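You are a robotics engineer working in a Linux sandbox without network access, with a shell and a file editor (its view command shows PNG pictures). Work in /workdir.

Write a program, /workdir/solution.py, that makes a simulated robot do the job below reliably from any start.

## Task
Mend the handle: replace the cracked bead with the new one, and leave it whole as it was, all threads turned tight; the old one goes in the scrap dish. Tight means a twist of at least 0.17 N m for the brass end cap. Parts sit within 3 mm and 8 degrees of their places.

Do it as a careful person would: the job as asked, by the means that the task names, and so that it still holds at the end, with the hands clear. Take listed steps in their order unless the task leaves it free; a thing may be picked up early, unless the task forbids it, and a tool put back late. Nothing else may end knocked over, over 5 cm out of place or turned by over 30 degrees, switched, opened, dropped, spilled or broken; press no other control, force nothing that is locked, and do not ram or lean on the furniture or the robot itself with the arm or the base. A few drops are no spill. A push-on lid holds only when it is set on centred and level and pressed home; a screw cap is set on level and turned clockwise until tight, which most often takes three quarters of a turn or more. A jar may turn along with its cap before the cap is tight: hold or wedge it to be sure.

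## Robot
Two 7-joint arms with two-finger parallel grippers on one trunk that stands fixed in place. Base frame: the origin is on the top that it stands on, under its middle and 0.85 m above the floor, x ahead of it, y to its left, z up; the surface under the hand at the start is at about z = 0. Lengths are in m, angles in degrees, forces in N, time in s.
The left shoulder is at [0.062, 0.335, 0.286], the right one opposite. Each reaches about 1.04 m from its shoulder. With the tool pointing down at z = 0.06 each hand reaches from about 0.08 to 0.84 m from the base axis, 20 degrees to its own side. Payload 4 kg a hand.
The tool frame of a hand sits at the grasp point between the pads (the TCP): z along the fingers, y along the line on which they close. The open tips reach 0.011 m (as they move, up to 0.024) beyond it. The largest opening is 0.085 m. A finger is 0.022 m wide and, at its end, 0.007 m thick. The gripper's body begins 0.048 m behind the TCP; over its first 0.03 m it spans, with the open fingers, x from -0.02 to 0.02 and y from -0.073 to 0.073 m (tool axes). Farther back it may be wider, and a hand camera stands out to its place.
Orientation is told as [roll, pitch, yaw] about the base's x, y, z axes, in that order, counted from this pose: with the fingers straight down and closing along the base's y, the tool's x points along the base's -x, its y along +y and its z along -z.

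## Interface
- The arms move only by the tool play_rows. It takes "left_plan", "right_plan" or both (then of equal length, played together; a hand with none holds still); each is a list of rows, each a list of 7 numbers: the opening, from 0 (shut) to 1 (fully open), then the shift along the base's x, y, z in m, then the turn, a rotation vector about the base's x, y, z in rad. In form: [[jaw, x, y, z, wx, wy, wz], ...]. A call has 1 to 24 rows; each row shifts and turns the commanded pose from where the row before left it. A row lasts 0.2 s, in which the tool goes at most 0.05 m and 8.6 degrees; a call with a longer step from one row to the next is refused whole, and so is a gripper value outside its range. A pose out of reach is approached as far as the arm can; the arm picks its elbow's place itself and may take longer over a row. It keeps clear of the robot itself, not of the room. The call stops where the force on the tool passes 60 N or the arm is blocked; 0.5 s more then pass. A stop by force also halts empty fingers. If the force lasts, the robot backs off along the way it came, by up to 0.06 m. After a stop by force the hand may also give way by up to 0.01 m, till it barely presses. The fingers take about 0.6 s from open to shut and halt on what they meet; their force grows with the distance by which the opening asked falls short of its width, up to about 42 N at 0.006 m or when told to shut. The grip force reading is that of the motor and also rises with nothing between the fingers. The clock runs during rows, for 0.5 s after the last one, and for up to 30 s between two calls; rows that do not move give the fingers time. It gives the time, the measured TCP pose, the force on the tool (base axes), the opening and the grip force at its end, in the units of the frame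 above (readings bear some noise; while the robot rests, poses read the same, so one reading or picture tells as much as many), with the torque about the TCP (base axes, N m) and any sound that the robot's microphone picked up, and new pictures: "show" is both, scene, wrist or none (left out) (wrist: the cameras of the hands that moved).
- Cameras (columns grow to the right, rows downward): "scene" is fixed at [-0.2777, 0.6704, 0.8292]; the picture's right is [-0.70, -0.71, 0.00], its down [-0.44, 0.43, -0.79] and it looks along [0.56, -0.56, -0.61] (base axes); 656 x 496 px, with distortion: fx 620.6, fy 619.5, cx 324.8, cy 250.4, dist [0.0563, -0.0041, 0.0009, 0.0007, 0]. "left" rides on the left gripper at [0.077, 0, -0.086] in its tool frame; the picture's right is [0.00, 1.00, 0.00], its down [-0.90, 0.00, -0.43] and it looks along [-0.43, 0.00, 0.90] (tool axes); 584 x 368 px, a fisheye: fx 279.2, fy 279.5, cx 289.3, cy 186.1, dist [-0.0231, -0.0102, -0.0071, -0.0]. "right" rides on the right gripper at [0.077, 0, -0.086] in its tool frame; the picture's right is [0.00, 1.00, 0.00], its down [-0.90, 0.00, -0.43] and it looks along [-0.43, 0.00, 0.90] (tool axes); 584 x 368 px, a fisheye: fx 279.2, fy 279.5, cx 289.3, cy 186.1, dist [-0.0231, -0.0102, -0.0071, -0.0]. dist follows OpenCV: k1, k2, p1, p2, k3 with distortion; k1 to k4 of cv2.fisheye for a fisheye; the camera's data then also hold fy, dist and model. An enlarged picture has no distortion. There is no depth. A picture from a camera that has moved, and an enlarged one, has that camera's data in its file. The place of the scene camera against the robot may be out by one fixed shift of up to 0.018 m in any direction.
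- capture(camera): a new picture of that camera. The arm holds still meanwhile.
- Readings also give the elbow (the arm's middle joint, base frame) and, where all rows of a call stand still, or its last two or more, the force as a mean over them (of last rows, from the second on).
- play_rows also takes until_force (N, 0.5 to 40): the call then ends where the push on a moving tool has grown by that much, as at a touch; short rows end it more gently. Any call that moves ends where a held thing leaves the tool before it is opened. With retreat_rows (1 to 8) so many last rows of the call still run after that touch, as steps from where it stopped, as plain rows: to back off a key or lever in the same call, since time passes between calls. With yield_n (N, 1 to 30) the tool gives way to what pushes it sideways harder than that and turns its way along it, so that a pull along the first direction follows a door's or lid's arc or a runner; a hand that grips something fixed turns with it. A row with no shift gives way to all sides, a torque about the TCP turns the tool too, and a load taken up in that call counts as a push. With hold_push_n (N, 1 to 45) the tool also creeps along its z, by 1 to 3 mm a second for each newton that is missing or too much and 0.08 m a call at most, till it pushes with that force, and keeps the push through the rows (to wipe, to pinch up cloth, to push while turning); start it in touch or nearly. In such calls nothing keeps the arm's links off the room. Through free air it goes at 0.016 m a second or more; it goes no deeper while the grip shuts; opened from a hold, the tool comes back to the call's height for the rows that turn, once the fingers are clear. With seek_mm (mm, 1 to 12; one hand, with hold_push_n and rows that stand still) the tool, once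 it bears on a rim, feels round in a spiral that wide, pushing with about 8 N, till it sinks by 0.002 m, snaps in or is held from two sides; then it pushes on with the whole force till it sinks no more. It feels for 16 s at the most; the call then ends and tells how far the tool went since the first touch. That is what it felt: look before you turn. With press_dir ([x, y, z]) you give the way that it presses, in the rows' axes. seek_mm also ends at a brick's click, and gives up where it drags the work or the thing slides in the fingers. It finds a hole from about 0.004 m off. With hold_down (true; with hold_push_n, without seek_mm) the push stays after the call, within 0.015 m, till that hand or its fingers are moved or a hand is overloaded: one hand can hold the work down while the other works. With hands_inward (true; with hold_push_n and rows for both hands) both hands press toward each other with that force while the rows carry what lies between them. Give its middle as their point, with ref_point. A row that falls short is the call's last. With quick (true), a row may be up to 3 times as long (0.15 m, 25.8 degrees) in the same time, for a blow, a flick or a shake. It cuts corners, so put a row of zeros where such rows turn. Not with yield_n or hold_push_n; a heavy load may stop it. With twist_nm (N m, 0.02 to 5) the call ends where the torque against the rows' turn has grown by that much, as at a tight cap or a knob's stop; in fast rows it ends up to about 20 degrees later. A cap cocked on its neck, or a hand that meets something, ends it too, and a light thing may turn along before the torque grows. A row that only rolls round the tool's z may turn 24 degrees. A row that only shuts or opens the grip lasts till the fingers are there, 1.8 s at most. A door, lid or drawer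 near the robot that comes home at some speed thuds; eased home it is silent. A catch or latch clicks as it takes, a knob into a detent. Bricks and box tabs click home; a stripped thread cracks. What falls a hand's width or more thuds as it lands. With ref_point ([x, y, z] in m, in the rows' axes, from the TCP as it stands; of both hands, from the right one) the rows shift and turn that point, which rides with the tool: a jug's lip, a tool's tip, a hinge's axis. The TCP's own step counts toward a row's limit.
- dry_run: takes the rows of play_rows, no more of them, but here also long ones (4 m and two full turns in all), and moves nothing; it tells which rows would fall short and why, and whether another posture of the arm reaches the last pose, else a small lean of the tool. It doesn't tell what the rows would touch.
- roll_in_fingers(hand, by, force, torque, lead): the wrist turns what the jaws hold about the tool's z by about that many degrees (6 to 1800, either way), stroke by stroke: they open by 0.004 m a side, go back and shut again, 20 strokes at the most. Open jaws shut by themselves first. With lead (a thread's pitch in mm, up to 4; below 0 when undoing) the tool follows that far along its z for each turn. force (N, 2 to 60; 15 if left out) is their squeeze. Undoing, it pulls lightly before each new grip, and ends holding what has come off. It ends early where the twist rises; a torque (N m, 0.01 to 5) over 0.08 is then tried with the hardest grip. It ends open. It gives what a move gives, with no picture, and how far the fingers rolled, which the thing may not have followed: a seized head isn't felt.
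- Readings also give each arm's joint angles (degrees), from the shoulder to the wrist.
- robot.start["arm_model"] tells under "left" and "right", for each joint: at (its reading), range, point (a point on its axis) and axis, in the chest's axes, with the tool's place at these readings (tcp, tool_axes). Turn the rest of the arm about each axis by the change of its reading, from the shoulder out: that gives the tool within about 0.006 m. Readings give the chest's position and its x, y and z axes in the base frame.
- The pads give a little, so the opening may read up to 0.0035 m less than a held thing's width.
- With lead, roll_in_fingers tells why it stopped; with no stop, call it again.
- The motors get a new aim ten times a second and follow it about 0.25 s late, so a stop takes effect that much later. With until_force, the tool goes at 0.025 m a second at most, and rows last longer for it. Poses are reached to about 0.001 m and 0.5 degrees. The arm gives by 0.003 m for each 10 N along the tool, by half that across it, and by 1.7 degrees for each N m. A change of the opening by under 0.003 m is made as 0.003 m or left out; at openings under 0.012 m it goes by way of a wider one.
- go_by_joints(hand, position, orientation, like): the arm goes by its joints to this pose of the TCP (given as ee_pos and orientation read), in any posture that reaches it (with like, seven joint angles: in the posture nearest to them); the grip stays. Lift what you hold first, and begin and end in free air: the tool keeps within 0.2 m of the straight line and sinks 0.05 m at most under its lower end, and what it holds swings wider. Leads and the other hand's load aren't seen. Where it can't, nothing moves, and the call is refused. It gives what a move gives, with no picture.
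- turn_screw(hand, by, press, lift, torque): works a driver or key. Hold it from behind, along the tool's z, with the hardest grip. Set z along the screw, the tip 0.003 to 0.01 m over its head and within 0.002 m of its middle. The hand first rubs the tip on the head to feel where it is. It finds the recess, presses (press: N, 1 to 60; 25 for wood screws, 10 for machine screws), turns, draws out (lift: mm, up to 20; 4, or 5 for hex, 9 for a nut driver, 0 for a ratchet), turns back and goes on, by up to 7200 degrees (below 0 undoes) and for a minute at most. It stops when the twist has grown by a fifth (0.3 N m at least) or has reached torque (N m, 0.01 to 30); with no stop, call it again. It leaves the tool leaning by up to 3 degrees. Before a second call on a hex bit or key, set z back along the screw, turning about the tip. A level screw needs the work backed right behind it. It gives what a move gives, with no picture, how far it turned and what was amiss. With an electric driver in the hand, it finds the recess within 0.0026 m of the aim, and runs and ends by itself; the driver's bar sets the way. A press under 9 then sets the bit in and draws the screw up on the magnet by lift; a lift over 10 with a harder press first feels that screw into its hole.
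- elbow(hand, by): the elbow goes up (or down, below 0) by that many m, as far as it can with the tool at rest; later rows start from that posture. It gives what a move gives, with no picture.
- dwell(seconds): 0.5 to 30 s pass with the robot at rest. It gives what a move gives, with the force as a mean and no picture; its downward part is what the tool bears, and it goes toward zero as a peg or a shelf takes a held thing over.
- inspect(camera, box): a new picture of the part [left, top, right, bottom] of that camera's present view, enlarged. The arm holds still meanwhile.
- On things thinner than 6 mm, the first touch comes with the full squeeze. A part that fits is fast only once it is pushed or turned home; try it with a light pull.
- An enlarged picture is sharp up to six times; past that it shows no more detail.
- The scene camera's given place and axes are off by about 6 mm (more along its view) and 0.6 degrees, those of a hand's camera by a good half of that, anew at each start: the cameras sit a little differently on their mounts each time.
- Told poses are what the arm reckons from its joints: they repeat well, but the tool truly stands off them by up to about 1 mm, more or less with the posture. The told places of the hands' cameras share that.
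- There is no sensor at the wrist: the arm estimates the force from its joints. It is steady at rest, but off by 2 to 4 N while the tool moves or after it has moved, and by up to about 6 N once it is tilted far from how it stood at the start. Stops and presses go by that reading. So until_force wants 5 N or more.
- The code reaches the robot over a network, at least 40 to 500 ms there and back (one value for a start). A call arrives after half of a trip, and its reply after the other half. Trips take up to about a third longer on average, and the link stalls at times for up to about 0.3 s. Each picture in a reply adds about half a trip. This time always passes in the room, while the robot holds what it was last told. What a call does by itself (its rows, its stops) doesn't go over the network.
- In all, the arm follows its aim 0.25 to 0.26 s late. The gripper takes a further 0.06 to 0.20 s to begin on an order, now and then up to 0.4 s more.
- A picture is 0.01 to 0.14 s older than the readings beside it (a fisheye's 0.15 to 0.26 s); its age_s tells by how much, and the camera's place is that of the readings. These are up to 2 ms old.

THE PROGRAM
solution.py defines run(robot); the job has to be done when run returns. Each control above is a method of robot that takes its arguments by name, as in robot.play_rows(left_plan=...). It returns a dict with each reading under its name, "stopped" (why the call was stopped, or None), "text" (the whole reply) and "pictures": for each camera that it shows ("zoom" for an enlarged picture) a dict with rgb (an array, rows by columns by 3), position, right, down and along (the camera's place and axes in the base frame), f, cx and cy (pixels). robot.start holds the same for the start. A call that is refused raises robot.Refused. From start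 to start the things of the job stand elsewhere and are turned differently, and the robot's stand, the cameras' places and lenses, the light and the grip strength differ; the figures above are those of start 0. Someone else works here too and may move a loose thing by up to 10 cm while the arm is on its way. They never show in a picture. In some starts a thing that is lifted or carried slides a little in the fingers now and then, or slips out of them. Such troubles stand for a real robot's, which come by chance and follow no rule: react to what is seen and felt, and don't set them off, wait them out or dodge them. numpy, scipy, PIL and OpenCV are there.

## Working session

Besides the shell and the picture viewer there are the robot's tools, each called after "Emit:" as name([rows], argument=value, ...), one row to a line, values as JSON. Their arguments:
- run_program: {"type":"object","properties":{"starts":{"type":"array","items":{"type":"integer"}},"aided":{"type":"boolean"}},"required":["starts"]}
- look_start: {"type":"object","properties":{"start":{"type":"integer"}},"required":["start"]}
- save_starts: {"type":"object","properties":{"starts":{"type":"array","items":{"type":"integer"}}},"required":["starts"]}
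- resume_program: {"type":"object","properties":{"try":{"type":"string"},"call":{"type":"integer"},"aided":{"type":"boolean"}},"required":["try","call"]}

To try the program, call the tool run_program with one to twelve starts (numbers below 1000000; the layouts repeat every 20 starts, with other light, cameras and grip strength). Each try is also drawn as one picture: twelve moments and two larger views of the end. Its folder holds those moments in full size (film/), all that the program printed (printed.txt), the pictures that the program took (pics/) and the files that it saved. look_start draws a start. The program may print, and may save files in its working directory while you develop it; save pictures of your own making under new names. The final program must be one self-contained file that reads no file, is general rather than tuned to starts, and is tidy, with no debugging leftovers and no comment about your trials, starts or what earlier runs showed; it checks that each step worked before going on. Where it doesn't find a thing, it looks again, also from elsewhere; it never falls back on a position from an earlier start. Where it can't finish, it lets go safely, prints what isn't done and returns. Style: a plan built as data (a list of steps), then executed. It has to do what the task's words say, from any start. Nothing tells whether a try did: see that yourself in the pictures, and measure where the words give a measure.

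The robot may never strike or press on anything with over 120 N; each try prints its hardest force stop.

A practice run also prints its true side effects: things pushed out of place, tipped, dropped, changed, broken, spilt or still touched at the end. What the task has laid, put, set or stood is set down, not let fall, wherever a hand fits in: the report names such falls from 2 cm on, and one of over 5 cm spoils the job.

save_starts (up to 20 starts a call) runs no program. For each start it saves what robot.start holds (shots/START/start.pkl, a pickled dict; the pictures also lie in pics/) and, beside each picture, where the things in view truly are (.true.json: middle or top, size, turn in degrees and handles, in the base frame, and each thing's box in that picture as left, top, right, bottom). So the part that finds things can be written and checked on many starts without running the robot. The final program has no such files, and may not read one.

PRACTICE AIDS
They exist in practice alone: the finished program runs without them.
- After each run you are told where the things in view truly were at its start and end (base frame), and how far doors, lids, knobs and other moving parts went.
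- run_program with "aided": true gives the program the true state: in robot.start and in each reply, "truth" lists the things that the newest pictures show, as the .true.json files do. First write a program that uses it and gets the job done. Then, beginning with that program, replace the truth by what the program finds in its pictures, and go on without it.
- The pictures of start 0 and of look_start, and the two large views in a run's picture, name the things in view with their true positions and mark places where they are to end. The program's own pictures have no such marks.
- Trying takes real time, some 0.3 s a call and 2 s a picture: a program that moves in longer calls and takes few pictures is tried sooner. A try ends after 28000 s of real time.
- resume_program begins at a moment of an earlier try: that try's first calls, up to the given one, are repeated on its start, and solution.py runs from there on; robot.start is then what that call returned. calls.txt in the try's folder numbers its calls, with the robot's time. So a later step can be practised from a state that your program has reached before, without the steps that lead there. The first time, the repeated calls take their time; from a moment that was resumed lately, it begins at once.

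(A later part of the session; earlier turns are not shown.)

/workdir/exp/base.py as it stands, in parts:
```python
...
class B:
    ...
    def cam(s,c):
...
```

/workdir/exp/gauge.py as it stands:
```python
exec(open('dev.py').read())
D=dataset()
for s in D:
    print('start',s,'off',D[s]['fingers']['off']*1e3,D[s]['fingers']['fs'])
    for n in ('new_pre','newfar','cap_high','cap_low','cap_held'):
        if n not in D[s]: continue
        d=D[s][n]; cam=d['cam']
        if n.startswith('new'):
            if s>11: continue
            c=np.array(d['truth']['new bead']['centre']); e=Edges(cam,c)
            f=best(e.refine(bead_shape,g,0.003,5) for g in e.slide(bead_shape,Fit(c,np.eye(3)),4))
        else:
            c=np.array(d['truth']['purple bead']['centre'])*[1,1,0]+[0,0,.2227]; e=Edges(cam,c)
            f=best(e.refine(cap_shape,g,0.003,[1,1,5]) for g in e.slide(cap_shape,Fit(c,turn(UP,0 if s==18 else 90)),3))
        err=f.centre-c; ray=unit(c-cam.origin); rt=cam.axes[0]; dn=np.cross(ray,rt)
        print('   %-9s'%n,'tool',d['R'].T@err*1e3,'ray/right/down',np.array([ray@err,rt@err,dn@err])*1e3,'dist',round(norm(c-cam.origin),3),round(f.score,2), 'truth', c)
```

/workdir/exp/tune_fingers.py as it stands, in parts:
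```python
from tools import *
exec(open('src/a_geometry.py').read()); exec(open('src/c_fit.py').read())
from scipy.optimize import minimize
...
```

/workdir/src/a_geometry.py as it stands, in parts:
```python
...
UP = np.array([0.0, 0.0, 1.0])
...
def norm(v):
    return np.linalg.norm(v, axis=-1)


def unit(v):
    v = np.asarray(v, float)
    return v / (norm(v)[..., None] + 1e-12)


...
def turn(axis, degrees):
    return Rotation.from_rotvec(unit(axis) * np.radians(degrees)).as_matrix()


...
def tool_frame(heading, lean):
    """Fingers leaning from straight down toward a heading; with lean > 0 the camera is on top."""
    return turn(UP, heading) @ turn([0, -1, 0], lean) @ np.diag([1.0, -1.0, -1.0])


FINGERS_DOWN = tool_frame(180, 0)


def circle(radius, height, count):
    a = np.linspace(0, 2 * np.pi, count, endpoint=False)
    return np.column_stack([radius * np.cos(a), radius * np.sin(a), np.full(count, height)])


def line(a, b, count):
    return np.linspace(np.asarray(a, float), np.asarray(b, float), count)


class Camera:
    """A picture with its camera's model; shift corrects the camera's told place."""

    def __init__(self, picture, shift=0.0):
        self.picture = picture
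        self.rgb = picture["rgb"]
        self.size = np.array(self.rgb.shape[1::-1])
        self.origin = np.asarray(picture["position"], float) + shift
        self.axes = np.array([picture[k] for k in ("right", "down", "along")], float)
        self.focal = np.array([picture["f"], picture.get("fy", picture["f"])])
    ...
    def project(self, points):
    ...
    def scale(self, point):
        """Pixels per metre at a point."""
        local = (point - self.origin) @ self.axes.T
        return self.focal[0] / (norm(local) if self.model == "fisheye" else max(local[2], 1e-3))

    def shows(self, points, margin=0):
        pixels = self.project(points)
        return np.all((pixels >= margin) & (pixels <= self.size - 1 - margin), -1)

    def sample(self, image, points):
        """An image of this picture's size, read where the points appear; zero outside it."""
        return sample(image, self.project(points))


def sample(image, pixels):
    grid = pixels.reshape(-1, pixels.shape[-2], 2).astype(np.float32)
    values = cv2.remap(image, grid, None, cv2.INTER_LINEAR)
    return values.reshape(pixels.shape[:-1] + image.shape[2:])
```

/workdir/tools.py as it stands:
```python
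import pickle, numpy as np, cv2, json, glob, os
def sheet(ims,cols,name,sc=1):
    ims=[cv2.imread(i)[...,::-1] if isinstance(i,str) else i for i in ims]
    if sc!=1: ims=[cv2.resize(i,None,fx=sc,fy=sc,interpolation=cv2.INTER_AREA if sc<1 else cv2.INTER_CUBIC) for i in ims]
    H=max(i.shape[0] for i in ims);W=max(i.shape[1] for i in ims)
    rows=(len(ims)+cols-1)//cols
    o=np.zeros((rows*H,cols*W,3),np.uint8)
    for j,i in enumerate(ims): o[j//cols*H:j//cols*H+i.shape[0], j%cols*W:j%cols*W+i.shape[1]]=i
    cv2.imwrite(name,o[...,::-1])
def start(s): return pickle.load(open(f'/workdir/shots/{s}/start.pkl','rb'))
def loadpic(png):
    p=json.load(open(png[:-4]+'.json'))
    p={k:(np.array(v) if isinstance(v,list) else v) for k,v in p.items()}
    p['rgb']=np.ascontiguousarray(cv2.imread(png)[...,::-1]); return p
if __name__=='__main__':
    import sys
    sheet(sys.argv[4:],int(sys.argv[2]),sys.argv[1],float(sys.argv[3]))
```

View /workdir/view/a.png

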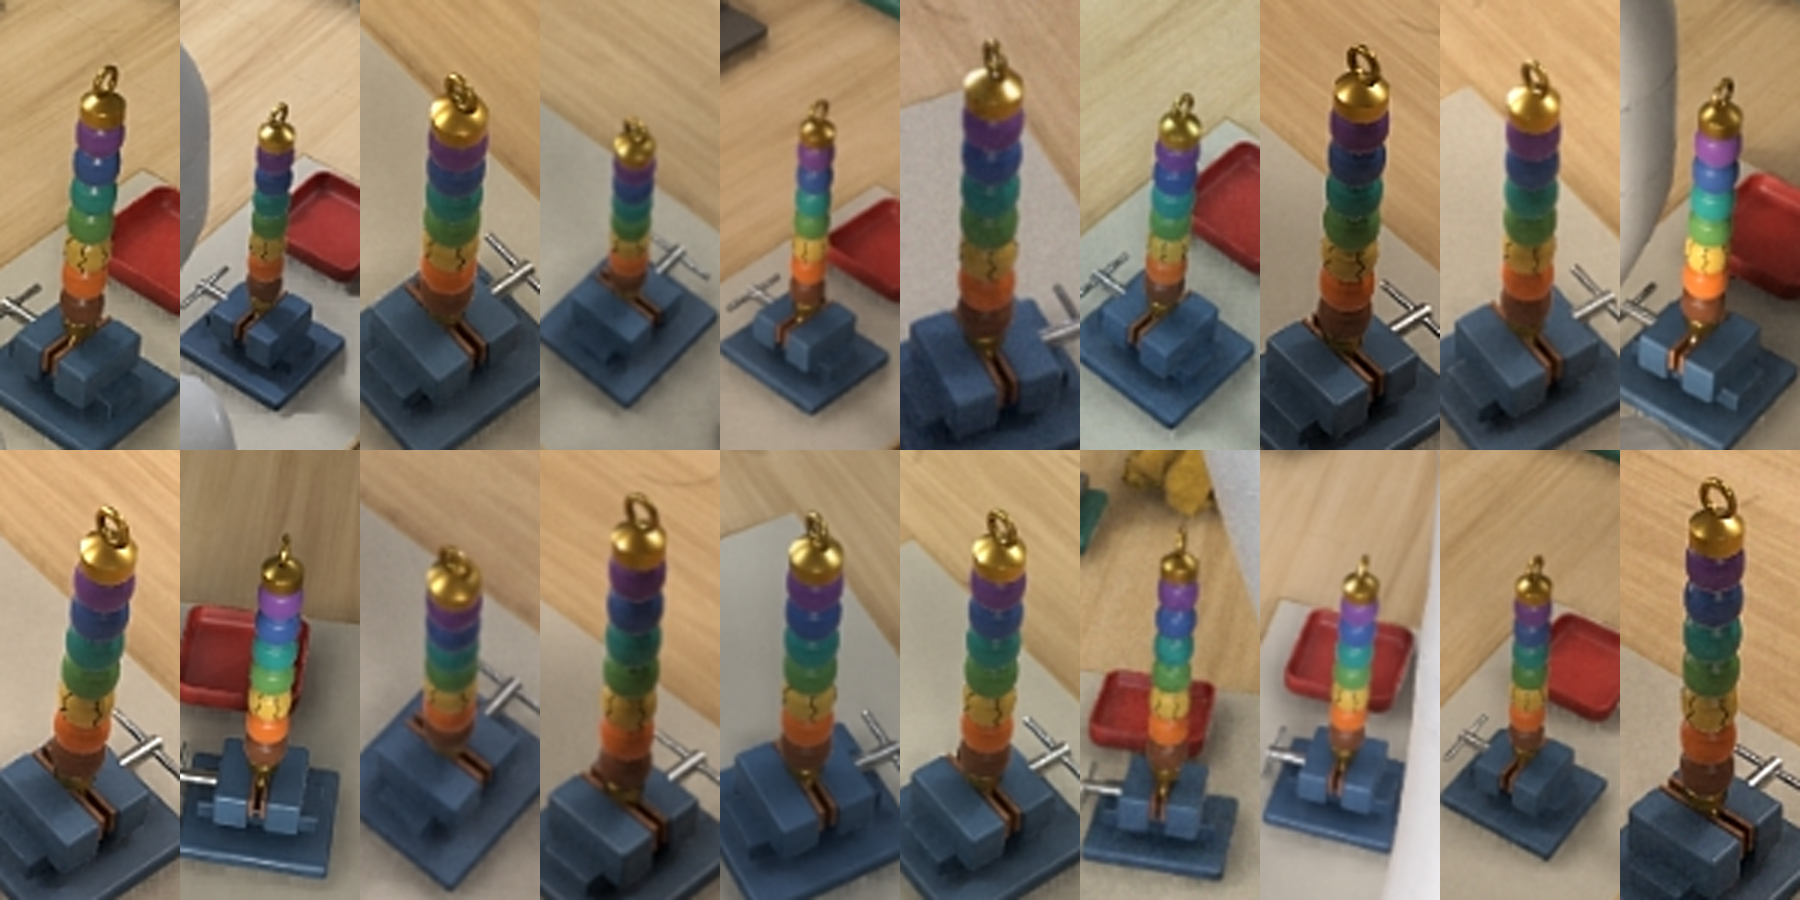

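```bash
cd /workdir && python3 - <<'EOF'
import re
a=open('src/a_geometry.py').read()
a=a.replace('''FINGERS_DOWN = tool_frame(180, 0)


''','')
a=a.replace('''class Camera:
    """A picture with''','''@dataclass
class Pose:
    """A place and an orientation; a fitted pose also tells how much of its outline was found."""
    at: np.ndarray
    frame: np.ndarray
    score: float = 0.0

    @property
    def axis(self):
        return self.frame[:, 2]

    def moved(self, shift):
        return Pose(self.at + shift, self.frame)

    def place(self, points):
        return self.at + points @ self.frame.T

    def inverse(self):
        return Pose(-self.at @ self.frame, self.frame.T)

    def __matmul__(self, other):
        return Pose(self.place(other.at), self.frame @ other.frame, other.score)


class Camera:
    """A picture with''')
open('src/a_geometry.py','w').write(a)
EOF
cat > src/b_parts.py <<'EOF'
# ---------------------------------------------------------------- the parts

CAP, CRACKED, NEW, DISH = "end cap", "cracked bead", "new bead", "scrap dish"
HANDLE = ["brown bead", "orange bead", CRACKED, "green bead", "teal bead", "blue bead", "purple bead"]
HUES = {"brown bead": (20, 12), "orange bead": (21, 8), CRACKED: (42, 9), NEW: (46, 9),    # middle, spread
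        "green bead": (100, 24), "teal bead": (170, 18), "blue bead": (219, 15), "purple bead": (281, 24),
        CAP: (41, 8), DISH: (3, 9)}

BEAD_HEIGHT, BEAD_RADIUS, BEAD_FACE, BEAD_BORE = 0.021, 0.0135, 0.0094, 0.0031
BEAD_PROFILE = [(BEAD_FACE, 0.0105), (0.01235, 0.0068), (0.01325, 0.0034), (BEAD_RADIUS, 0.0)]
CAP_RADIUS, CAP_WALL = 0.01257, 0.0097
CAP_RING_RADIUS, CAP_RING_WIRE, CAP_RING_MIDDLE = 0.00795, 0.00215, 0.01846
ROD_RADIUS, ROD_TOP, STACK_FOOT = 0.0025, 0.229, 0.0707
BOARD_HALF, BOARD_TOP = np.array([0.21, 0.11]), 0.009
VICE_HALF, VICE_TOP = np.array([0.047, 0.06]), 0.066
DISH_HALF, DISH_FLOOR, DISH_RIM = 0.045, 0.004, 0.02


def seat_height(index):
    """The height of the middle of the bead with this number on the rod."""
    return STACK_FOOT + (index + 0.5) * BEAD_HEIGHT


EOF
cat > src/c_fit.py <<'EOF'
# ---------------------------------------------------------------- fitting outlines to pictures

class Edges:
    """Lays the outline of a known shape onto the edges of an enlarged picture.

    A shape is a function (camera, pose) -> (points on its visible edges, their tangents).
    """

    def __init__(self, camera, near):
        self.camera = camera
        self.mm = camera.scale(near) / 1000
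        smooth = cv2.GaussianBlur(np.sqrt(camera.rgb.astype(np.float32) + 4), (0, 0), 1.4)
        self.dx, self.dy = (cv2.Sobel(smooth, cv2.CV_32F, i, 1 - i, scale=1 / 8) for i in (1, 0))
        self.grain = 2.5 * np.median(norm(self.dx)) + 0.02

    def outline(self, shape, pose):
        points, tangents = shape(self.camera, pose)
        pixels = self.camera.project(points)
        along = unit(self.camera.project(points + 1e-5 * tangents) - pixels)
        return points, pixels, along[:, ::-1] * [1, -1]

    def slope(self, pixels, normals):
        """How steeply the colour changes across, rather than along, an outline."""
        dx, dy = sample(self.dx, pixels), sample(self.dy, pixels)
        nx, ny = normals[:, :1], normals[:, 1:]
        return np.maximum(norm(dx * nx + dy * ny) - 0.7 * norm(dx * ny - dy * nx), 0)

    def support(self, slope):
        return slope ** 2 / (slope ** 2 + self.grain ** 2)

    def slide(self, shape, pose, reach_mm, count=3):
        """The best few places for the outline when it is only slid across the picture."""
        _, pixels, normals = self.outline(shape, pose)
        steps = np.arange(-reach_mm * self.mm, reach_mm * self.mm + 1, 3.0)
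        shifts = np.stack(np.meshgrid(steps, steps), -1).reshape(-1, 2)
        scores = self.support(self.slope(pixels + shifts[:, None], normals)).mean(1)
        found = []
        for _ in range(count):
            shift = shifts[np.argmax(scores)]
            scores[norm(shifts - shift) < self.mm] = -1
            found.append(pose.moved(shift @ self.camera.axes[:2] / self.mm / 1000))
        return found

    def refine(self, shape, pose, spread, swing=0.0, start_mm=0.7):
        """Move and turn a shape onto the nearest edges.

        spread (m, per base axis) and swing (degrees, about the shape's own axes) say how far
        from its given pose the shape is expected to be.
        """
        doubt = np.concatenate([np.ones(3) * spread, np.ones(3) * np.radians(swing)]) + 1e-9
        change = np.zeros(6)
        now = pose
        for width in np.geomspace(max(start_mm * self.mm, 1.5), 1.5, 9):
            points, pixels, normals = self.outline(shape, now)
            offset, weight = self.nearest_edges(pixels, normals, width)
            motions = [*np.eye(3), *(np.cross(a, points - now.at) for a in now.frame.T)]
            jacobian = np.column_stack([
                np.sum((self.camera.project(points + 1e-5 * m) - pixels) * normals, 1) / 1e-5
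                for m in motions]) * doubt
            weighted = jacobian.T * weight / (2.0 * width) ** 2
            change += doubt * np.linalg.solve(weighted @ jacobian + np.eye(6),
                                              weighted @ offset - change / doubt)
            now = Pose(pose.at + change[:3], pose.frame @ Rotation.from_rotvec(change[3:]).as_matrix())
        _, pixels, normals = self.outline(shape, now)
        now.score = float(self.nearest_edges(pixels, normals, 1.8)[1].mean())
        return now

    def nearest_edges(self, pixels, normals, width):
        """For each outline point: the offset to its likeliest edge, and that edge's weight."""
        reach = int(2.5 * width) + 2
        offsets = np.arange(-reach, reach + 1.0)
        slope = self.slope(pixels + offsets[:, None, None] * normals, normals)
        before, here, after = slope[:-2], slope[1:-1], slope[2:]
        peak = (here >= before) & (here > after)
        place = offsets[1:-1, None] + peak * 0.5 * (before - after) / np.minimum(before - 2 * here + after, -1e-9)
        weight = peak * self.support(here) * np.exp(-0.5 * (place / width) ** 2)
        chosen = np.argmax(weight * np.sqrt(here), 0), np.arange(len(pixels))
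        return place[chosen], weight[chosen]


def best(poses):
    return max(poses, key=lambda pose: pose.score)


def silhouette(camera, cloud, count):
    """Evenly spaced points, with tangents, around the outline of a convex body."""
    pixels = camera.project(cloud).astype(np.float32)
    hull = cv2.convexHull(pixels, returnPoints=False).ravel()
    hull = np.append(hull, hull[0])
    run = np.append(0, np.cumsum(norm(np.diff(pixels[hull], axis=0))))
    at = np.linspace(0, run[-1], count, endpoint=False)
    return loop(np.column_stack([np.interp(at, run, cloud[hull, k]) for k in range(3)]))


def loop(points):
    return points, unit(np.roll(points, -1, 0) - np.roll(points, 1, 0))


def joined(*edges):
    return tuple(np.concatenate(column) for column in zip(*edges))


def kept(edge, mask):
    return edge[0][mask], edge[1][mask]


EOF
cat > src/d_shapes.py <<'EOF'
BEAD_CLOUD = np.concatenate([circle(r, s * h, 48) for r, h in BEAD_PROFILE for s in (1, -1)])
TIP_CLOUD = np.concatenate([circle(r, -d, 32) for r, d in ((0.0015, 0), (ROD_RADIUS, 0.0018), (ROD_RADIUS, 0.02))])


def bead_shape(camera, pose):
    """A bead about its middle: its outline, and the rim and bore of the face that shows."""
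    facing = unit(camera.origin - pose.at) @ pose.axis
    face = np.sign(facing) * BEAD_HEIGHT / 2
    edges = [silhouette(camera, pose.place(BEAD_CLOUD), 72)]
    if abs(facing) > 0.25:
        edges += [loop(pose.place(circle(r, face, n))) for r, n in ((BEAD_FACE, 48), (BEAD_BORE, 36))]
    return joined(*edges)


def tip_shape(camera, pose):
    """The end of the rod, about the middle of its top."""
    outline = silhouette(camera, pose.place(TIP_CLOUD), 100)
    return joined(kept(outline, (pose.at - outline[0]) @ pose.axis < 0.01), loop(pose.place(circle(0.0015, 0, 16))))


def cap_shape(camera, pose):
    """The cap about the middle of its twelve-sided wall; its ring lies in the frame's xz plane."""
    eye = pose.inverse().place(camera.origin)
    corners = circle(CAP_RADIUS, 0, 12)
    edges = []
    for a, b in zip(corners, np.roll(corners, 1, 0)):
        points, tangents = line(a, b, 9)[1:-1], np.tile(unit(b - a), (7, 1))
        wall_shows = (eye - a) @ (a + b) > 0
        for side in (1, -1):
            if wall_shows or side * eye[2] > 0:
                edges.append((points + side * CAP_WALL / 2 * UP, tangents))
    wire, along = (v[:, [0, 2, 1]] for v in loop(circle(CAP_RING_RADIUS, 0, 28)))
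    wire = wire + CAP_RING_MIDDLE * UP
    across = unit(np.cross(along, eye - wire))
    body = joined(*edges)
    gaps = np.cross(unit(body[0] - eye)[:, None], wire - eye)
    edges = [kept(body, norm(gaps).min(1) > 1.2 * CAP_RING_WIRE)]
    edges += [kept((wire + s * CAP_RING_WIRE * across, along), wire[:, 2] > CAP_RING_MIDDLE - 0.005) for s in (1, -1)]
    points, tangents = joined(*edges)
    return pose.place(points), tangents @ pose.frame.T


def finger_shape(opening):
    """The edges of both half-open fingertips that the hand's camera sees, about the TCP."""
    x, back, corner, tip, rubber, thick = 0.0109, -0.0147, 0.0194, 0.0228, 0.0015, 0.0066
    strokes = [((x, rubber, back + 0.001), (x, rubber, corner - 0.002), 20),
               ((x, thick, back + 0.001), (x, thick, corner - 0.002), 20),
               ((-x, 0, back + 0.002), (-x, 0, corner - 0.003), 20),
               ((x, 0.002, back), (x, 0.006, back), 10), ((x, 0.001, corner), (x, 0.006, corner), 10),
               ((-x, 0.0003, back), (-x, 0.002, back), 4),
               ((0.007, 0, tip), (-0.005, 0, tip), 10), ((0.009, 0, back), (-0.009, 0, back), 10)]
    one = joined(*((line(a, b, n) + [0, opening / 2, 0], np.tile(unit(np.subtract(b, a)), (n, 1)))
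                   for a, b, n in strokes))
    points, tangents = joined(one, tuple(v * [1, -1, 1] for v in one))
    return lambda camera, pose: (pose.place(points), tangents @ pose.frame.T)


def fit_fingers(camera, tool, opening):
    edges, shape = Edges(camera, tool.at), finger_shape(opening)
    starts = [tool.moved(depth * camera.axes[2]) for depth in np.arange(-0.012, 0.013, 0.003)]
    return best(edges.refine(shape, near, 0.005) for start in starts for near in edges.slide(shape, start, 12, 1))


EOF
cat > dev.py <<'EOF'
from tools import *
for f in sorted(glob.glob('/workdir/src/*.py')): exec(open(f).read())
np.set_printoptions(precision=2,suppress=True,linewidth=170)
def overlay(cam,shape,f,half=None,k=2,gamma=.7,size=600):
    im=cv2.resize(np.uint8(255*(cam.rgb/255.)**gamma),None,fx=k,fy=k,interpolation=cv2.INTER_CUBIC)
    for u in cam.project(shape(cam,f)[0]): cv2.circle(im,tuple(np.int32((u*k+.5*(k-1))*16)),20,(255,0,0),-1,cv2.LINE_AA,4)
    if half:
        c=cam.project(f.at)*k; r=half*cam.scale(f.at)*k
        im=cv2.resize(cv2.getRectSubPix(im,(int(2*r),int(2*r)),tuple(map(float,c))),(size,size),interpolation=cv2.INTER_AREA)
    return im
def dataset():
    D={s:pickle.load(open(f'runs/010_start{s}/data.pkl','rb')) for s in (4,5,6,11,18,19)}
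    for s in D:
        d=D[s]['fingers']; f=fit_fingers(Camera(d['pic']),Pose(d['pos'],d['R']),d['opening']); off=d['R'].T@(d['pos']-f.at)
        for d in D[s].values(): d['cam']=Camera(d['pic'],d['R']@off); d['off']=off; d['fs']=f.score
    return D
def truth0(s):
    T={}
    for c in('scene','left','right'):
        for t in json.load(open(f'shots/{s}/pics/000_{c}.true.json'))['things']:
            if 'centre' in t: T.setdefault(t['name'],t)
            if 'top' in t and 'dish' in t['name']: T.setdefault('dishtop',t)
    return T
EOF
sed -i 's/Fit(/Pose(/g; s/f\.centre/f.at/g' exp/gauge.py && python3 - < exp/gauge.py | cut -c1-110
```

```text
start 4 off [-0.13 -0.69  0.88] 0.9355525613503541
   new_pre   tool [-0.17 -0.34 -0.36] ray/right/down [-0.14 -0.34  0.37] dist 0.165 0.91 truth [0.05 0.08 0.01
   newfar    tool [-1.09 -2.42 -0.74] ray/right/down [-1.06 -2.42  1.19] dist 0.484 0.86 truth [0.05 0.08 0.01
   cap_high  tool [-0.75 -0.06  0.77] ray/right/down [ 1.03 -0.06  0.31] dist 0.167 0.9 truth [0.21 0.   0.22]
   cap_low   tool [-0.85 -0.14  0.56] ray/right/down [ 0.95 -0.14  0.36] dist 0.13 0.92 truth [0.21 0.   0.22]
   cap_held  tool [-0.88 -0.14  0.62] ray/right/down [ 1.02 -0.14  0.35] dist 0.13 0.84 truth [0.21 0.   0.22]
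start 5 off [-4.42  4.13 -1.78] 0.9375521664088615
   new_pre   tool [0.05 0.51 0.02] ray/right/down [-0.02  0.51 -0.05] dist 0.165 0.9 truth [0.15 0.21 0.02]
   newfar    tool [ 1.8  -0.3  -1.15] ray/right/down [-1.92 -0.29 -0.88] dist 0.475 0.9 truth [0.15 0.21 0.02]
   cap_high  tool [-0.07  0.43  0.07] ray/right/down [0.08 0.43 0.03] dist 0.167 0.88 truth [0.21 0.   0.22]
   cap_low   tool [-0.38  0.33  0.05] ray/right/down [0.25 0.33 0.29] dist 0.13 0.9 truth [0.21 0.   0.22]
   cap_held  tool [-0.43  0.33  0.09] ray/right/down [0.31 0.33 0.31] dist 0.13 0.84 truth [0.21 0.   0.22]
start 6 off [-3.33 -2.13  2.02] 0.9294457694940289
   new_pre   tool [ 0.54  0.24 -0.8 ] ray/right/down [-0.94  0.24  0.17] dist 0.162 0.91 truth [0.06 0.07 0.01
   newfar    tool [ 0.7   0.02 -1.01] ray/right/down [-1.11  0.03 -0.46] dist 0.48 0.88 truth [0.06 0.07 0.01]
   cap_high  tool [0.57 0.21 0.23] ray/right/down [-0.04  0.21 -0.61] dist 0.164 0.9 truth [0.21 0.   0.22]
   cap_low   tool [0.07 0.05 0.08] ray/right/down [ 0.03  0.05 -0.1 ] dist 0.128 0.91 truth [0.21 0.   0.22]
   cap_held  tool [0.02 0.1  0.19] ray/right/down [ 0.14  0.1  -0.12] dist 0.128 0.85 truth [0.21 0.   0.22]
start 11 off [-2.23 -1.77  0.64] 0.937964308560404
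   new_pre   tool [-0.2   0.4  -0.86] ray/right/down [-0.47  0.4   0.75] dist 0.164 0.93 truth [0.14 0.26 0.01
   newfar    tool [-1.51  2.74 -1.83] ray/right/down [0.46 2.73 2.11] dist 0.503 0.92 truth [0.14 0.26 0.01]
   cap_high  tool [-0.77  0.87 -0.04] ray/right/down [0.32 0.87 0.71] dist 0.166 0.91 truth [0.21 0.   0.22]
   cap_low   tool [-0.43  0.55  0.12] ray/right/down [0.36 0.55 0.28] dist 0.13 0.92 truth [0.21 0.   0.22]
   cap_held  tool [-0.42  0.62  0.06] ray/right/down [0.3  0.62 0.31] dist 0.13 0.85 truth [0.21 0.   0.22]
start 18 off [0.68 0.93 1.99] 0.9110013930615628
   cap_high  tool [-0.04 -0.61  0.28] ray/right/down [ 0.27 -0.61 -0.1 ] dist 0.165 0.91 truth [0.65 0.24 0.22
   cap_low   tool [-0.06 -0.34  0.04] ray/right/down [ 0.07 -0.34  0.02] dist 0.13 0.89 truth [0.65 0.24 0.22]
   cap_held  tool [ 0.1  -0.45  0.11] ray/right/down [ 0.03 -0.45 -0.15] dist 0.13 0.81 truth [0.65 0.24 0.22]
start 19 off [-1.77  2.27  2.32] 0.8711982964877211
   cap_high  tool [-0.58 -0.08  0.85] ray/right/down [ 1.02 -0.08  0.13] dist 0.164 0.89 truth [0.21 0.   0.22
   cap_low   tool [-0.49 -0.22  0.47] ray/right/down [ 0.67 -0.22  0.13] dist 0.128 0.93 truth [0.21 0.   0.22
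   cap_held  tool [-0.57 -0.04  0.51] ray/right/down [ 0.75 -0.04  0.17] dist 0.128 0.84 truth [0.21 0.   0.22
```

```bash
cd /workdir && cat > src/e_colours.py <<'EOF'
# ---------------------------------------------------------------- finding things by their colour

def hsv(camera):
    return cv2.cvtColor(cv2.GaussianBlur(camera.rgb, (0, 0), 0.7).astype(np.float32) / 255, cv2.COLOR_RGB2HSV)


def tint(camera, part):
    """How strongly each pixel has a part's colour, from 0 to 1."""
    hue, saturation, value = cv2.split(hsv(camera))
    middle, spread = HUES[part]
    off = (hue - middle + 180) % 360 - 180
    return np.exp(-0.5 * (off / spread) ** 2) * saturation * np.clip(value / 0.15, 0, 1)


def grid(middle, reach, step):
    steps = np.arange(-reach, reach + step / 2, step)
    return middle + np.stack([*np.meshgrid(steps, steps), np.zeros((len(steps),) * 2)], -1)


def find_handle(camera, beads):
    """The foot of the upright line along which the beads' colours follow each other."""
    feet = grid(np.array([0.35, 0.0, 0.0]), 0.75, 0.003)
    sides = feet + unit((camera.origin - feet) * FLAT) * 0.012 + 0.004 * UP
    match = np.exp(np.mean([np.log(0.03 + camera.sample(tint(camera, bead), sides + seat_height(i) * UP))
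                            for i, bead in enumerate(beads)], 0))
    match = cv2.GaussianBlur(match, (0, 0), 1.3)
    return Pose(feet.reshape(-1, 3)[np.argmax(match)], np.eye(3), float(match.max()))


def find_blobs(camera, image, middle, radius, count):
    """The places, level with and around middle, where bright patches of this radius lie."""
    places = grid(middle, 0.5, radius / 4)
    inside = [camera.sample(image, places + v @ camera.axes) for v in circle(0.55 * radius, 0, 6)]
    around = [camera.sample(image, places + v @ camera.axes) for v in circle(1.7 * radius, 0, 10)]
    contrast = cv2.GaussianBlur(np.mean(inside, 0) - np.quantile(around, 0.7, axis=0).astype(np.float32), (0, 0), 1)
    found = []
    for _ in range(count):
        peak = np.unravel_index(np.argmax(contrast), contrast.shape)
        found.append(Pose(places[peak], np.eye(3), float(contrast[peak])))
        contrast[norm(places - places[peak]) < 2 * radius] = -1
    return found


def find_rectangle(camera, image, near, half):
    """The level rectangle near a point whose border best parts an image's bright from its dark."""
    corners = np.array([[1, 1, 0], [-1, 1, 0], [-1, -1, 0], [1, -1, 0]])
    border = np.concatenate([line(a, b, 17)[1:-1] for a, b in zip(corners, np.roll(corners, 1, 0))])
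    middles = grid(near, 0.012, 0.002).reshape(-1, 1, 3)
    found = []
    for yaw in range(0, 180, 2):
        frame = turn(UP, yaw)
        points = [middles + (border * np.append(half + grow, 0)) @ frame.T for grow in (-0.006, -0.002, 0.002, 0.006)]
        values = [camera.sample(image, p) for p in points]
        contrast = ((values[0] + values[1] - values[2] - values[3]) / 2 * camera.shows(points[3])).mean(1)
        found.append(Pose(middles[np.argmax(contrast), 0], frame, float(contrast.max())))
    return best(found)


def greyness(camera):
    _, saturation, value = cv2.split(hsv(camera))
    return np.clip(0.5 - saturation, 0, 1) * (value > 0.25)


EOF
cat > exp/t1.py <<'EOF'
exec(open('dev.py').read())
import time
for s in range(20):
    S=start(s); T=truth0(s); P=np.array(T['green bead']['centre'])*FLAT
    o=f'{s:2d}'
    for c in('scene','left','right'):
        cam=Camera(S['pictures'][c]); t=time.time(); f=find_handle(cam,HANDLE)
        o+=f' | {c[0]} {np.int32((f.at-P)[:2]*1e3)} {f.score:.2f}'
        if c=='scene' and 'new bead' in T:
            N=np.array(T['new bead']['centre']); b=find_blobs(cam,tint(cam,NEW),P+.015*UP,BEAD_RADIUS,4)
            o+=' new '+' '.join(f'{norm((x.at-N)[:2])*1e3:.0f}:{x.score:.2f}' for x in b)
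        if c=='left':
            b=find_rectangle(cam,greyness(cam),P+BOARD_TOP*UP,BOARD_HALF)
            o+=f' board {np.int32((b.at-P)[:2]*1e3)} {np.degrees(np.arctan2(b.frame[1,0],b.frame[0,0])):.0f} {b.score:.2f}'
            d=find_blobs(cam,tint(cam,DISH),P+.021*UP,DISH_HALF,1)[0]; e=find_rectangle(cam,tint(cam,DISH),d.at,DISH_HALF*np.ones(2)); Q=np.array(T['dishtop']['top'])
            o+=f' dish {d.score:.2f} {np.int32((e.at-Q)[:2]*1e3)} {np.degrees(np.arctan2(e.frame[1,0],e.frame[0,0])):.0f} {e.score:.2f}'
    print(o)
EOF
time python3 - < exp/t1.py
```

```text
 0 | s [ 1 -2] 0.55 new 2:0.48 325:0.37 497:0.26 149:0.25 | l [ 1 -2] 0.34 board [-2 -2] 90 0.10 dish 0.66 [ 0 -4] 0 0.52 | r [ 7 -2] 0.33
 1 | s [34 -8] 0.51 new 360:0.35 245:0.34 502:0.31 228:0.23 | l [-1  3] 0.33 board [-4  2] 90 0.11 dish 0.58 [-2  0] 90 0.44 | r [ 1 -2] 0.36
 2 | s [ 7 18] 0.44 new 22:0.46 196:0.29 184:0.17 510:0.14 | l [-4  3] 0.37 board [-8  0] 90 0.09 dish 0.63 [-4  1] 0 0.50 | r [ 280 -341] 0.11
 3 | s [ -4 -20] 0.45 new 22:0.50 216:0.32 202:0.20 517:0.14 | l [ 1 -2] 0.31 board [-4 -6] 90 0.09 dish 0.65 [-1 -4] 0 0.51 | r [ 277 -338] 0.11
 4 | s [19 -2] 0.55 new 15:0.49 179:0.41 320:0.35 178:0.26 | l [ 277 -248] 0.13 board [-4 -4] 90 0.07 dish 0.62 [ 0 -4] 88 0.39 | r [7 3] 0.37
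 5 | s [-19   0] 0.50 new 17:0.54 140:0.30 153:0.29 152:0.10 | l [-4 -2] 0.33 board [-10 -10] 90 0.09 dish 0.59 [-4 -6] 86 0.37 | r [ 274 -347] 0.11
 6 | s [-1 15] 0.48 new 18:0.37 235:0.34 350:0.31 690:0.20 | l [-4  3] 0.32 board [-10   0] 90 0.10 dish 0.62 [-6  0] 90 0.46 | r [ 280 -362] 0.10
 7 | s [16 19] 0.46 new 26:0.47 302:0.27 197:0.24 571:0.13 | l [-1  1] 0.32 board [-8 -2] 90 0.10 dish 0.67 [-3  0] 90 0.47 | r [ 1 -1] 0.22
 8 | s [-13  19] 0.43 new 27:0.48 204:0.26 139:0.20 516:0.11 | l [-1 -1] 0.32 board [ 0 -4] 90 0.14 dish 0.63 [ 1 -9] 0 0.35 | r [ 295 -346] 0.12
 9 | s [10 -2] 0.56 new 7:0.45 326:0.40 484:0.26 597:0.13 | l [-4 -2] 0.30 board [-12  -2] 90 0.10 dish 0.64 [-8 -4] 90 0.45 | r [-1  0] 0.34
10 | s [ 13 -17] 0.46 new 23:0.54 256:0.27 191:0.21 228:0.19 | l [ 4 -2] 0.37 board [-2 -4] 90 0.09 dish 0.66 [ 2 -2] 88 0.44 | r [-4  3] 0.30
11 | s [-19  18] 0.56 new 30:0.49 341:0.39 489:0.35 555:0.14 | l [4 3] 0.34 board [-4  0] 90 0.09 dish 0.63 [0 1] 2 0.33 | r [4 0] 0.30
12 | s [-10  -2] 0.39 new 218:0.36 155:0.20 748:0.14 579:0.11 | l [ 1 -2] 0.38 board [-4 -4] 90 0.11 dish 0.62 [ 0 -5] 0 0.45 | r [ 4 -5] 0.30
13 | s [-1 25] 0.48 new 32:0.41 302:0.27 185:0.25 219:0.11 | l [ 1 -1] 0.52 board [-4 -5] 90 0.08 dish 0.69 [ -1 -12] 0 0.43 | r [ 4 -4] 0.30
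14 | s [-7 -7] 0.51 new 6:0.55 214:0.34 140:0.26 545:0.14 | l [4 4] 0.51 board [-4 -4] 90 0.08 dish 0.59 [0 3] 88 0.39 | r [ 274 -337] 0.11
15 | s [-19  -5] 0.50 new 24:0.47 201:0.27 201:0.22 476:0.17 | l [-1 -2] 0.31 board [-6 -4] 90 0.09 dish 0.64 [-4 -4] 0 0.47 | r [4 0] 0.30
16 | s [ 7 36] 0.57 new 301:0.48 27:0.47 538:0.27 202:0.14 | l [ 274 -245] 0.12 board [-8 -4] 90 0.07 dish 0.62 [-4 -4] 0 0.33 | r [1 0] 0.36
17 | s [ -1 -26] 0.52 new 23:0.53 371:0.34 515:0.29 546:0.14 | l [1 3] 0.32 board [-4 -4] 90 0.09 dish 0.62 [ 2 -2] 88 0.41 | r [-10   0] 0.28
18 | s [12 -7] 0.50 new 17:0.49 269:0.32 393:0.27 683:0.12 | l [ 0 -4] 0.43 board [ 4 -8] 0 0.11 dish 0.64 [ 1 -6] 0 0.52 | r [-128  -88] 0.11
19 | s [ -7 -11] 0.48 new 218:0.25 359:0.24 172:0.12 577:0.11 | l [-1 -5] 0.28 board [-8 -6] 90 0.09 dish 0.64 [-4 -7] 0 0.53 | r [1 0] 0.29
real	0m26.986s
user	0m25.727s
sys	0m2.085s
```

```bash
cd /workdir && ls runs && head -12 runs/008_start2/calls.txt | cut -c1-260 && cat runs/*/printed.txt | grep -o "stop .*" | sort | uniq -c | sort -rn | cut -c1-330 | head -30; python3 - <<'EOF'
from tools import *
s=start(0); print(s['arm_model']['right']); print(s['pictures']['left'].keys())
EOF
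```

```text
002_start2
003_start2
004_start2
005_start2
006_start12
007_start2
008_start2
009_start2
010_start11
010_start18
010_start19
010_start4
010_start5
010_start6
1 2.4 s play_rows
2 4.3 s play_rows
3 5.9 s play_rows
4 7.0 s play_rows
5 7.9 s play_rows
6 10.9 s play_rows
7 52.3 s roll_in_fingers
8 52.5 s capture
9 52.9 s inspect
10 94.0 s roll_in_fingers
11 94.2 s capture
12 94.6 s inspect
     20 stop None
      2 stop stopped in row 1 (right hand): the force on the tool changed by as much as was asked; the commanded pose now lies on the row's line, as far along as the tool got
      2 stop stopped in row 1 (left hand): the force on the tool changed by as much as was asked; the commanded pose now lies on the row's line, as far along as the tool got
      1 stop the twist at the wrist rose to the torque asked for
      1 stop it has come off its thread and is still held
{'at': [19.44, 1.68, -11.23, 82.46, 0.26, 95.92, 149.33], 'range': [[-175.0, 175.0], [-126.0, 126.0], [-175.0, 175.0], [2.0, 145.0], [-175.0, 175.0], [-117.0, 117.0], [-175.0, 175.0]], 'point': [[0.06, -0.33, -0.1283], [0.0618, -0.3351, 0.0], [0.0697, -0.339, 0.2103], [0.0723, -0.3315, 0.4207], [0.2474, -0.2204, 0.4421], [0.338, -0.1666, 0.453], [0.3377, -0.1663, 0.2855]], 'axis': [[0.0, 0.0, 1.0], [-0.3328, 0.943, 0.0], [-0.0276, -0.0097, -0.9996], [-0.51, 0.8602, 0.0057], [-0.856, -0.5068, -0.1027], [-0.5096, 0.8604, 0.0012], [0.0011, -0.0007, 1.0]], 'slides': [False, False, False, False, False, False, False], 'tcp': [0.3376, -0.1662, 0.1435], 'tool_axes': [[-1.0, 0.0007, 0.0011], [0.0007, 1.0, 0.0007], [-0.0011, 0.0007, -1.0]]}
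dict_keys(['position', 'right', 'down', 'along', 'f', 'cx', 'cy', 'fy', 'dist', 'model', 'age_s', 'rgb'])
```

```bash
cd /workdir && ls exp; cat exp/e8.py; grep -h -i "seek\|sank\|spiral" runs/*/printed.txt | cut -c1-500 | head
```

```text
base.py
colours.py
e1.py
e2.py
e3.py
e4.py
e5.py
e6.py
e7.py
e8.py
gauge.py
t1.py
tune2.py
tune_fingers.py
import pickle
def run(robot):
    b=B(robot); T=b.truth(); c=np.array(T['brass end cap']['centre'])*[1,1,0]; Z=np.array([0,0,1.]); out={}
    def keep(n,h,p): out[n]=dict(pic=p,pos=b.pos(h),R=b.R(h),opening=b.last[h+'_opening'],truth=b.truth())
    def still(h): b.play(h,[[b.jaw[h],0,0,0,0,0,0]]*3)
    far=c[0]>0.5
    b.move('right',[0.30,-0.33,0.5],jaw=0.5); still('right')
    keep('fingersR','right',b.zoom('right',b.pos('right'),0.042))
    h='left'; b.grip(h,0.5); still(h)
    keep('fingers',h,b.zoom(h,b.pos(h),0.042))
    az=-30 if far else -140
    R=toolR(180,0) if far else toolR(az,25)
    b.move(h,c+[-0.05 if far else 0.02,0.08,0.36],R); still(h)
    keep('over',h,b.note(robot.capture(camera=h))['pictures'][h])
    P=np.array(T['new bead']['centre']); keep('newfar',h,b.zoom(h,P,0.04))
    if 'scrap dish' in b.truth(): keep('dish',h,b.zoom(h,np.array(b.truth()['scrap dish']['centre']),0.08))
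    R=toolR(180,0)
    b.move(h,c+0.30*Z,R); b.move(h,c+0.285*Z,R); still(h); keep('cap_high',h,b.zoom(h,c+0.225*Z,0.035))
    b.move(h,c+0.243*Z,R); still(h); keep('cap_low',h,b.zoom(h,c+0.228*Z,0.026))
    b.grip(h,0); still(h); keep('cap_held',h,b.zoom(h,c+0.228*Z,0.026))
    b.grip(h,0.5); b.move(h,c+0.30*Z,R)
    if not far:
        R=toolR(-170,60); off=R@np.array([-0.005,0,0.013])
        if T['new bead']['tilt']!=90:
            b.move(h,[P[0],P[1],0.31]-off,R); b.move(h,P+0.04*Z-off,R); still(h); keep('new_pre',h,b.zoom(h,P,0.028))
            b.move(h,P+0.001*Z-off,R,until_force=8); b.grip(h,0); b.move(h,P+0.05*Z-off,R); still(h); keep('new_held',h,b.zoom(h,b.pos(h)+off,0.024))
    pickle.dump(out,open('data.pkl','wb'))
seek [  2.1   0.  -15.5] 242.9 left joints allow a turn about the tool's z of: [160.0, -340.0] | the left tool went since the first touch: [0.0045, 0.0017, -0.0092] | stopped in row 3 (left hand): it sank and bears again, or is held from two sides; the commanded pose is now the measured one [[[0.209, 0.0, 0.23], -86.0, 1]]
```

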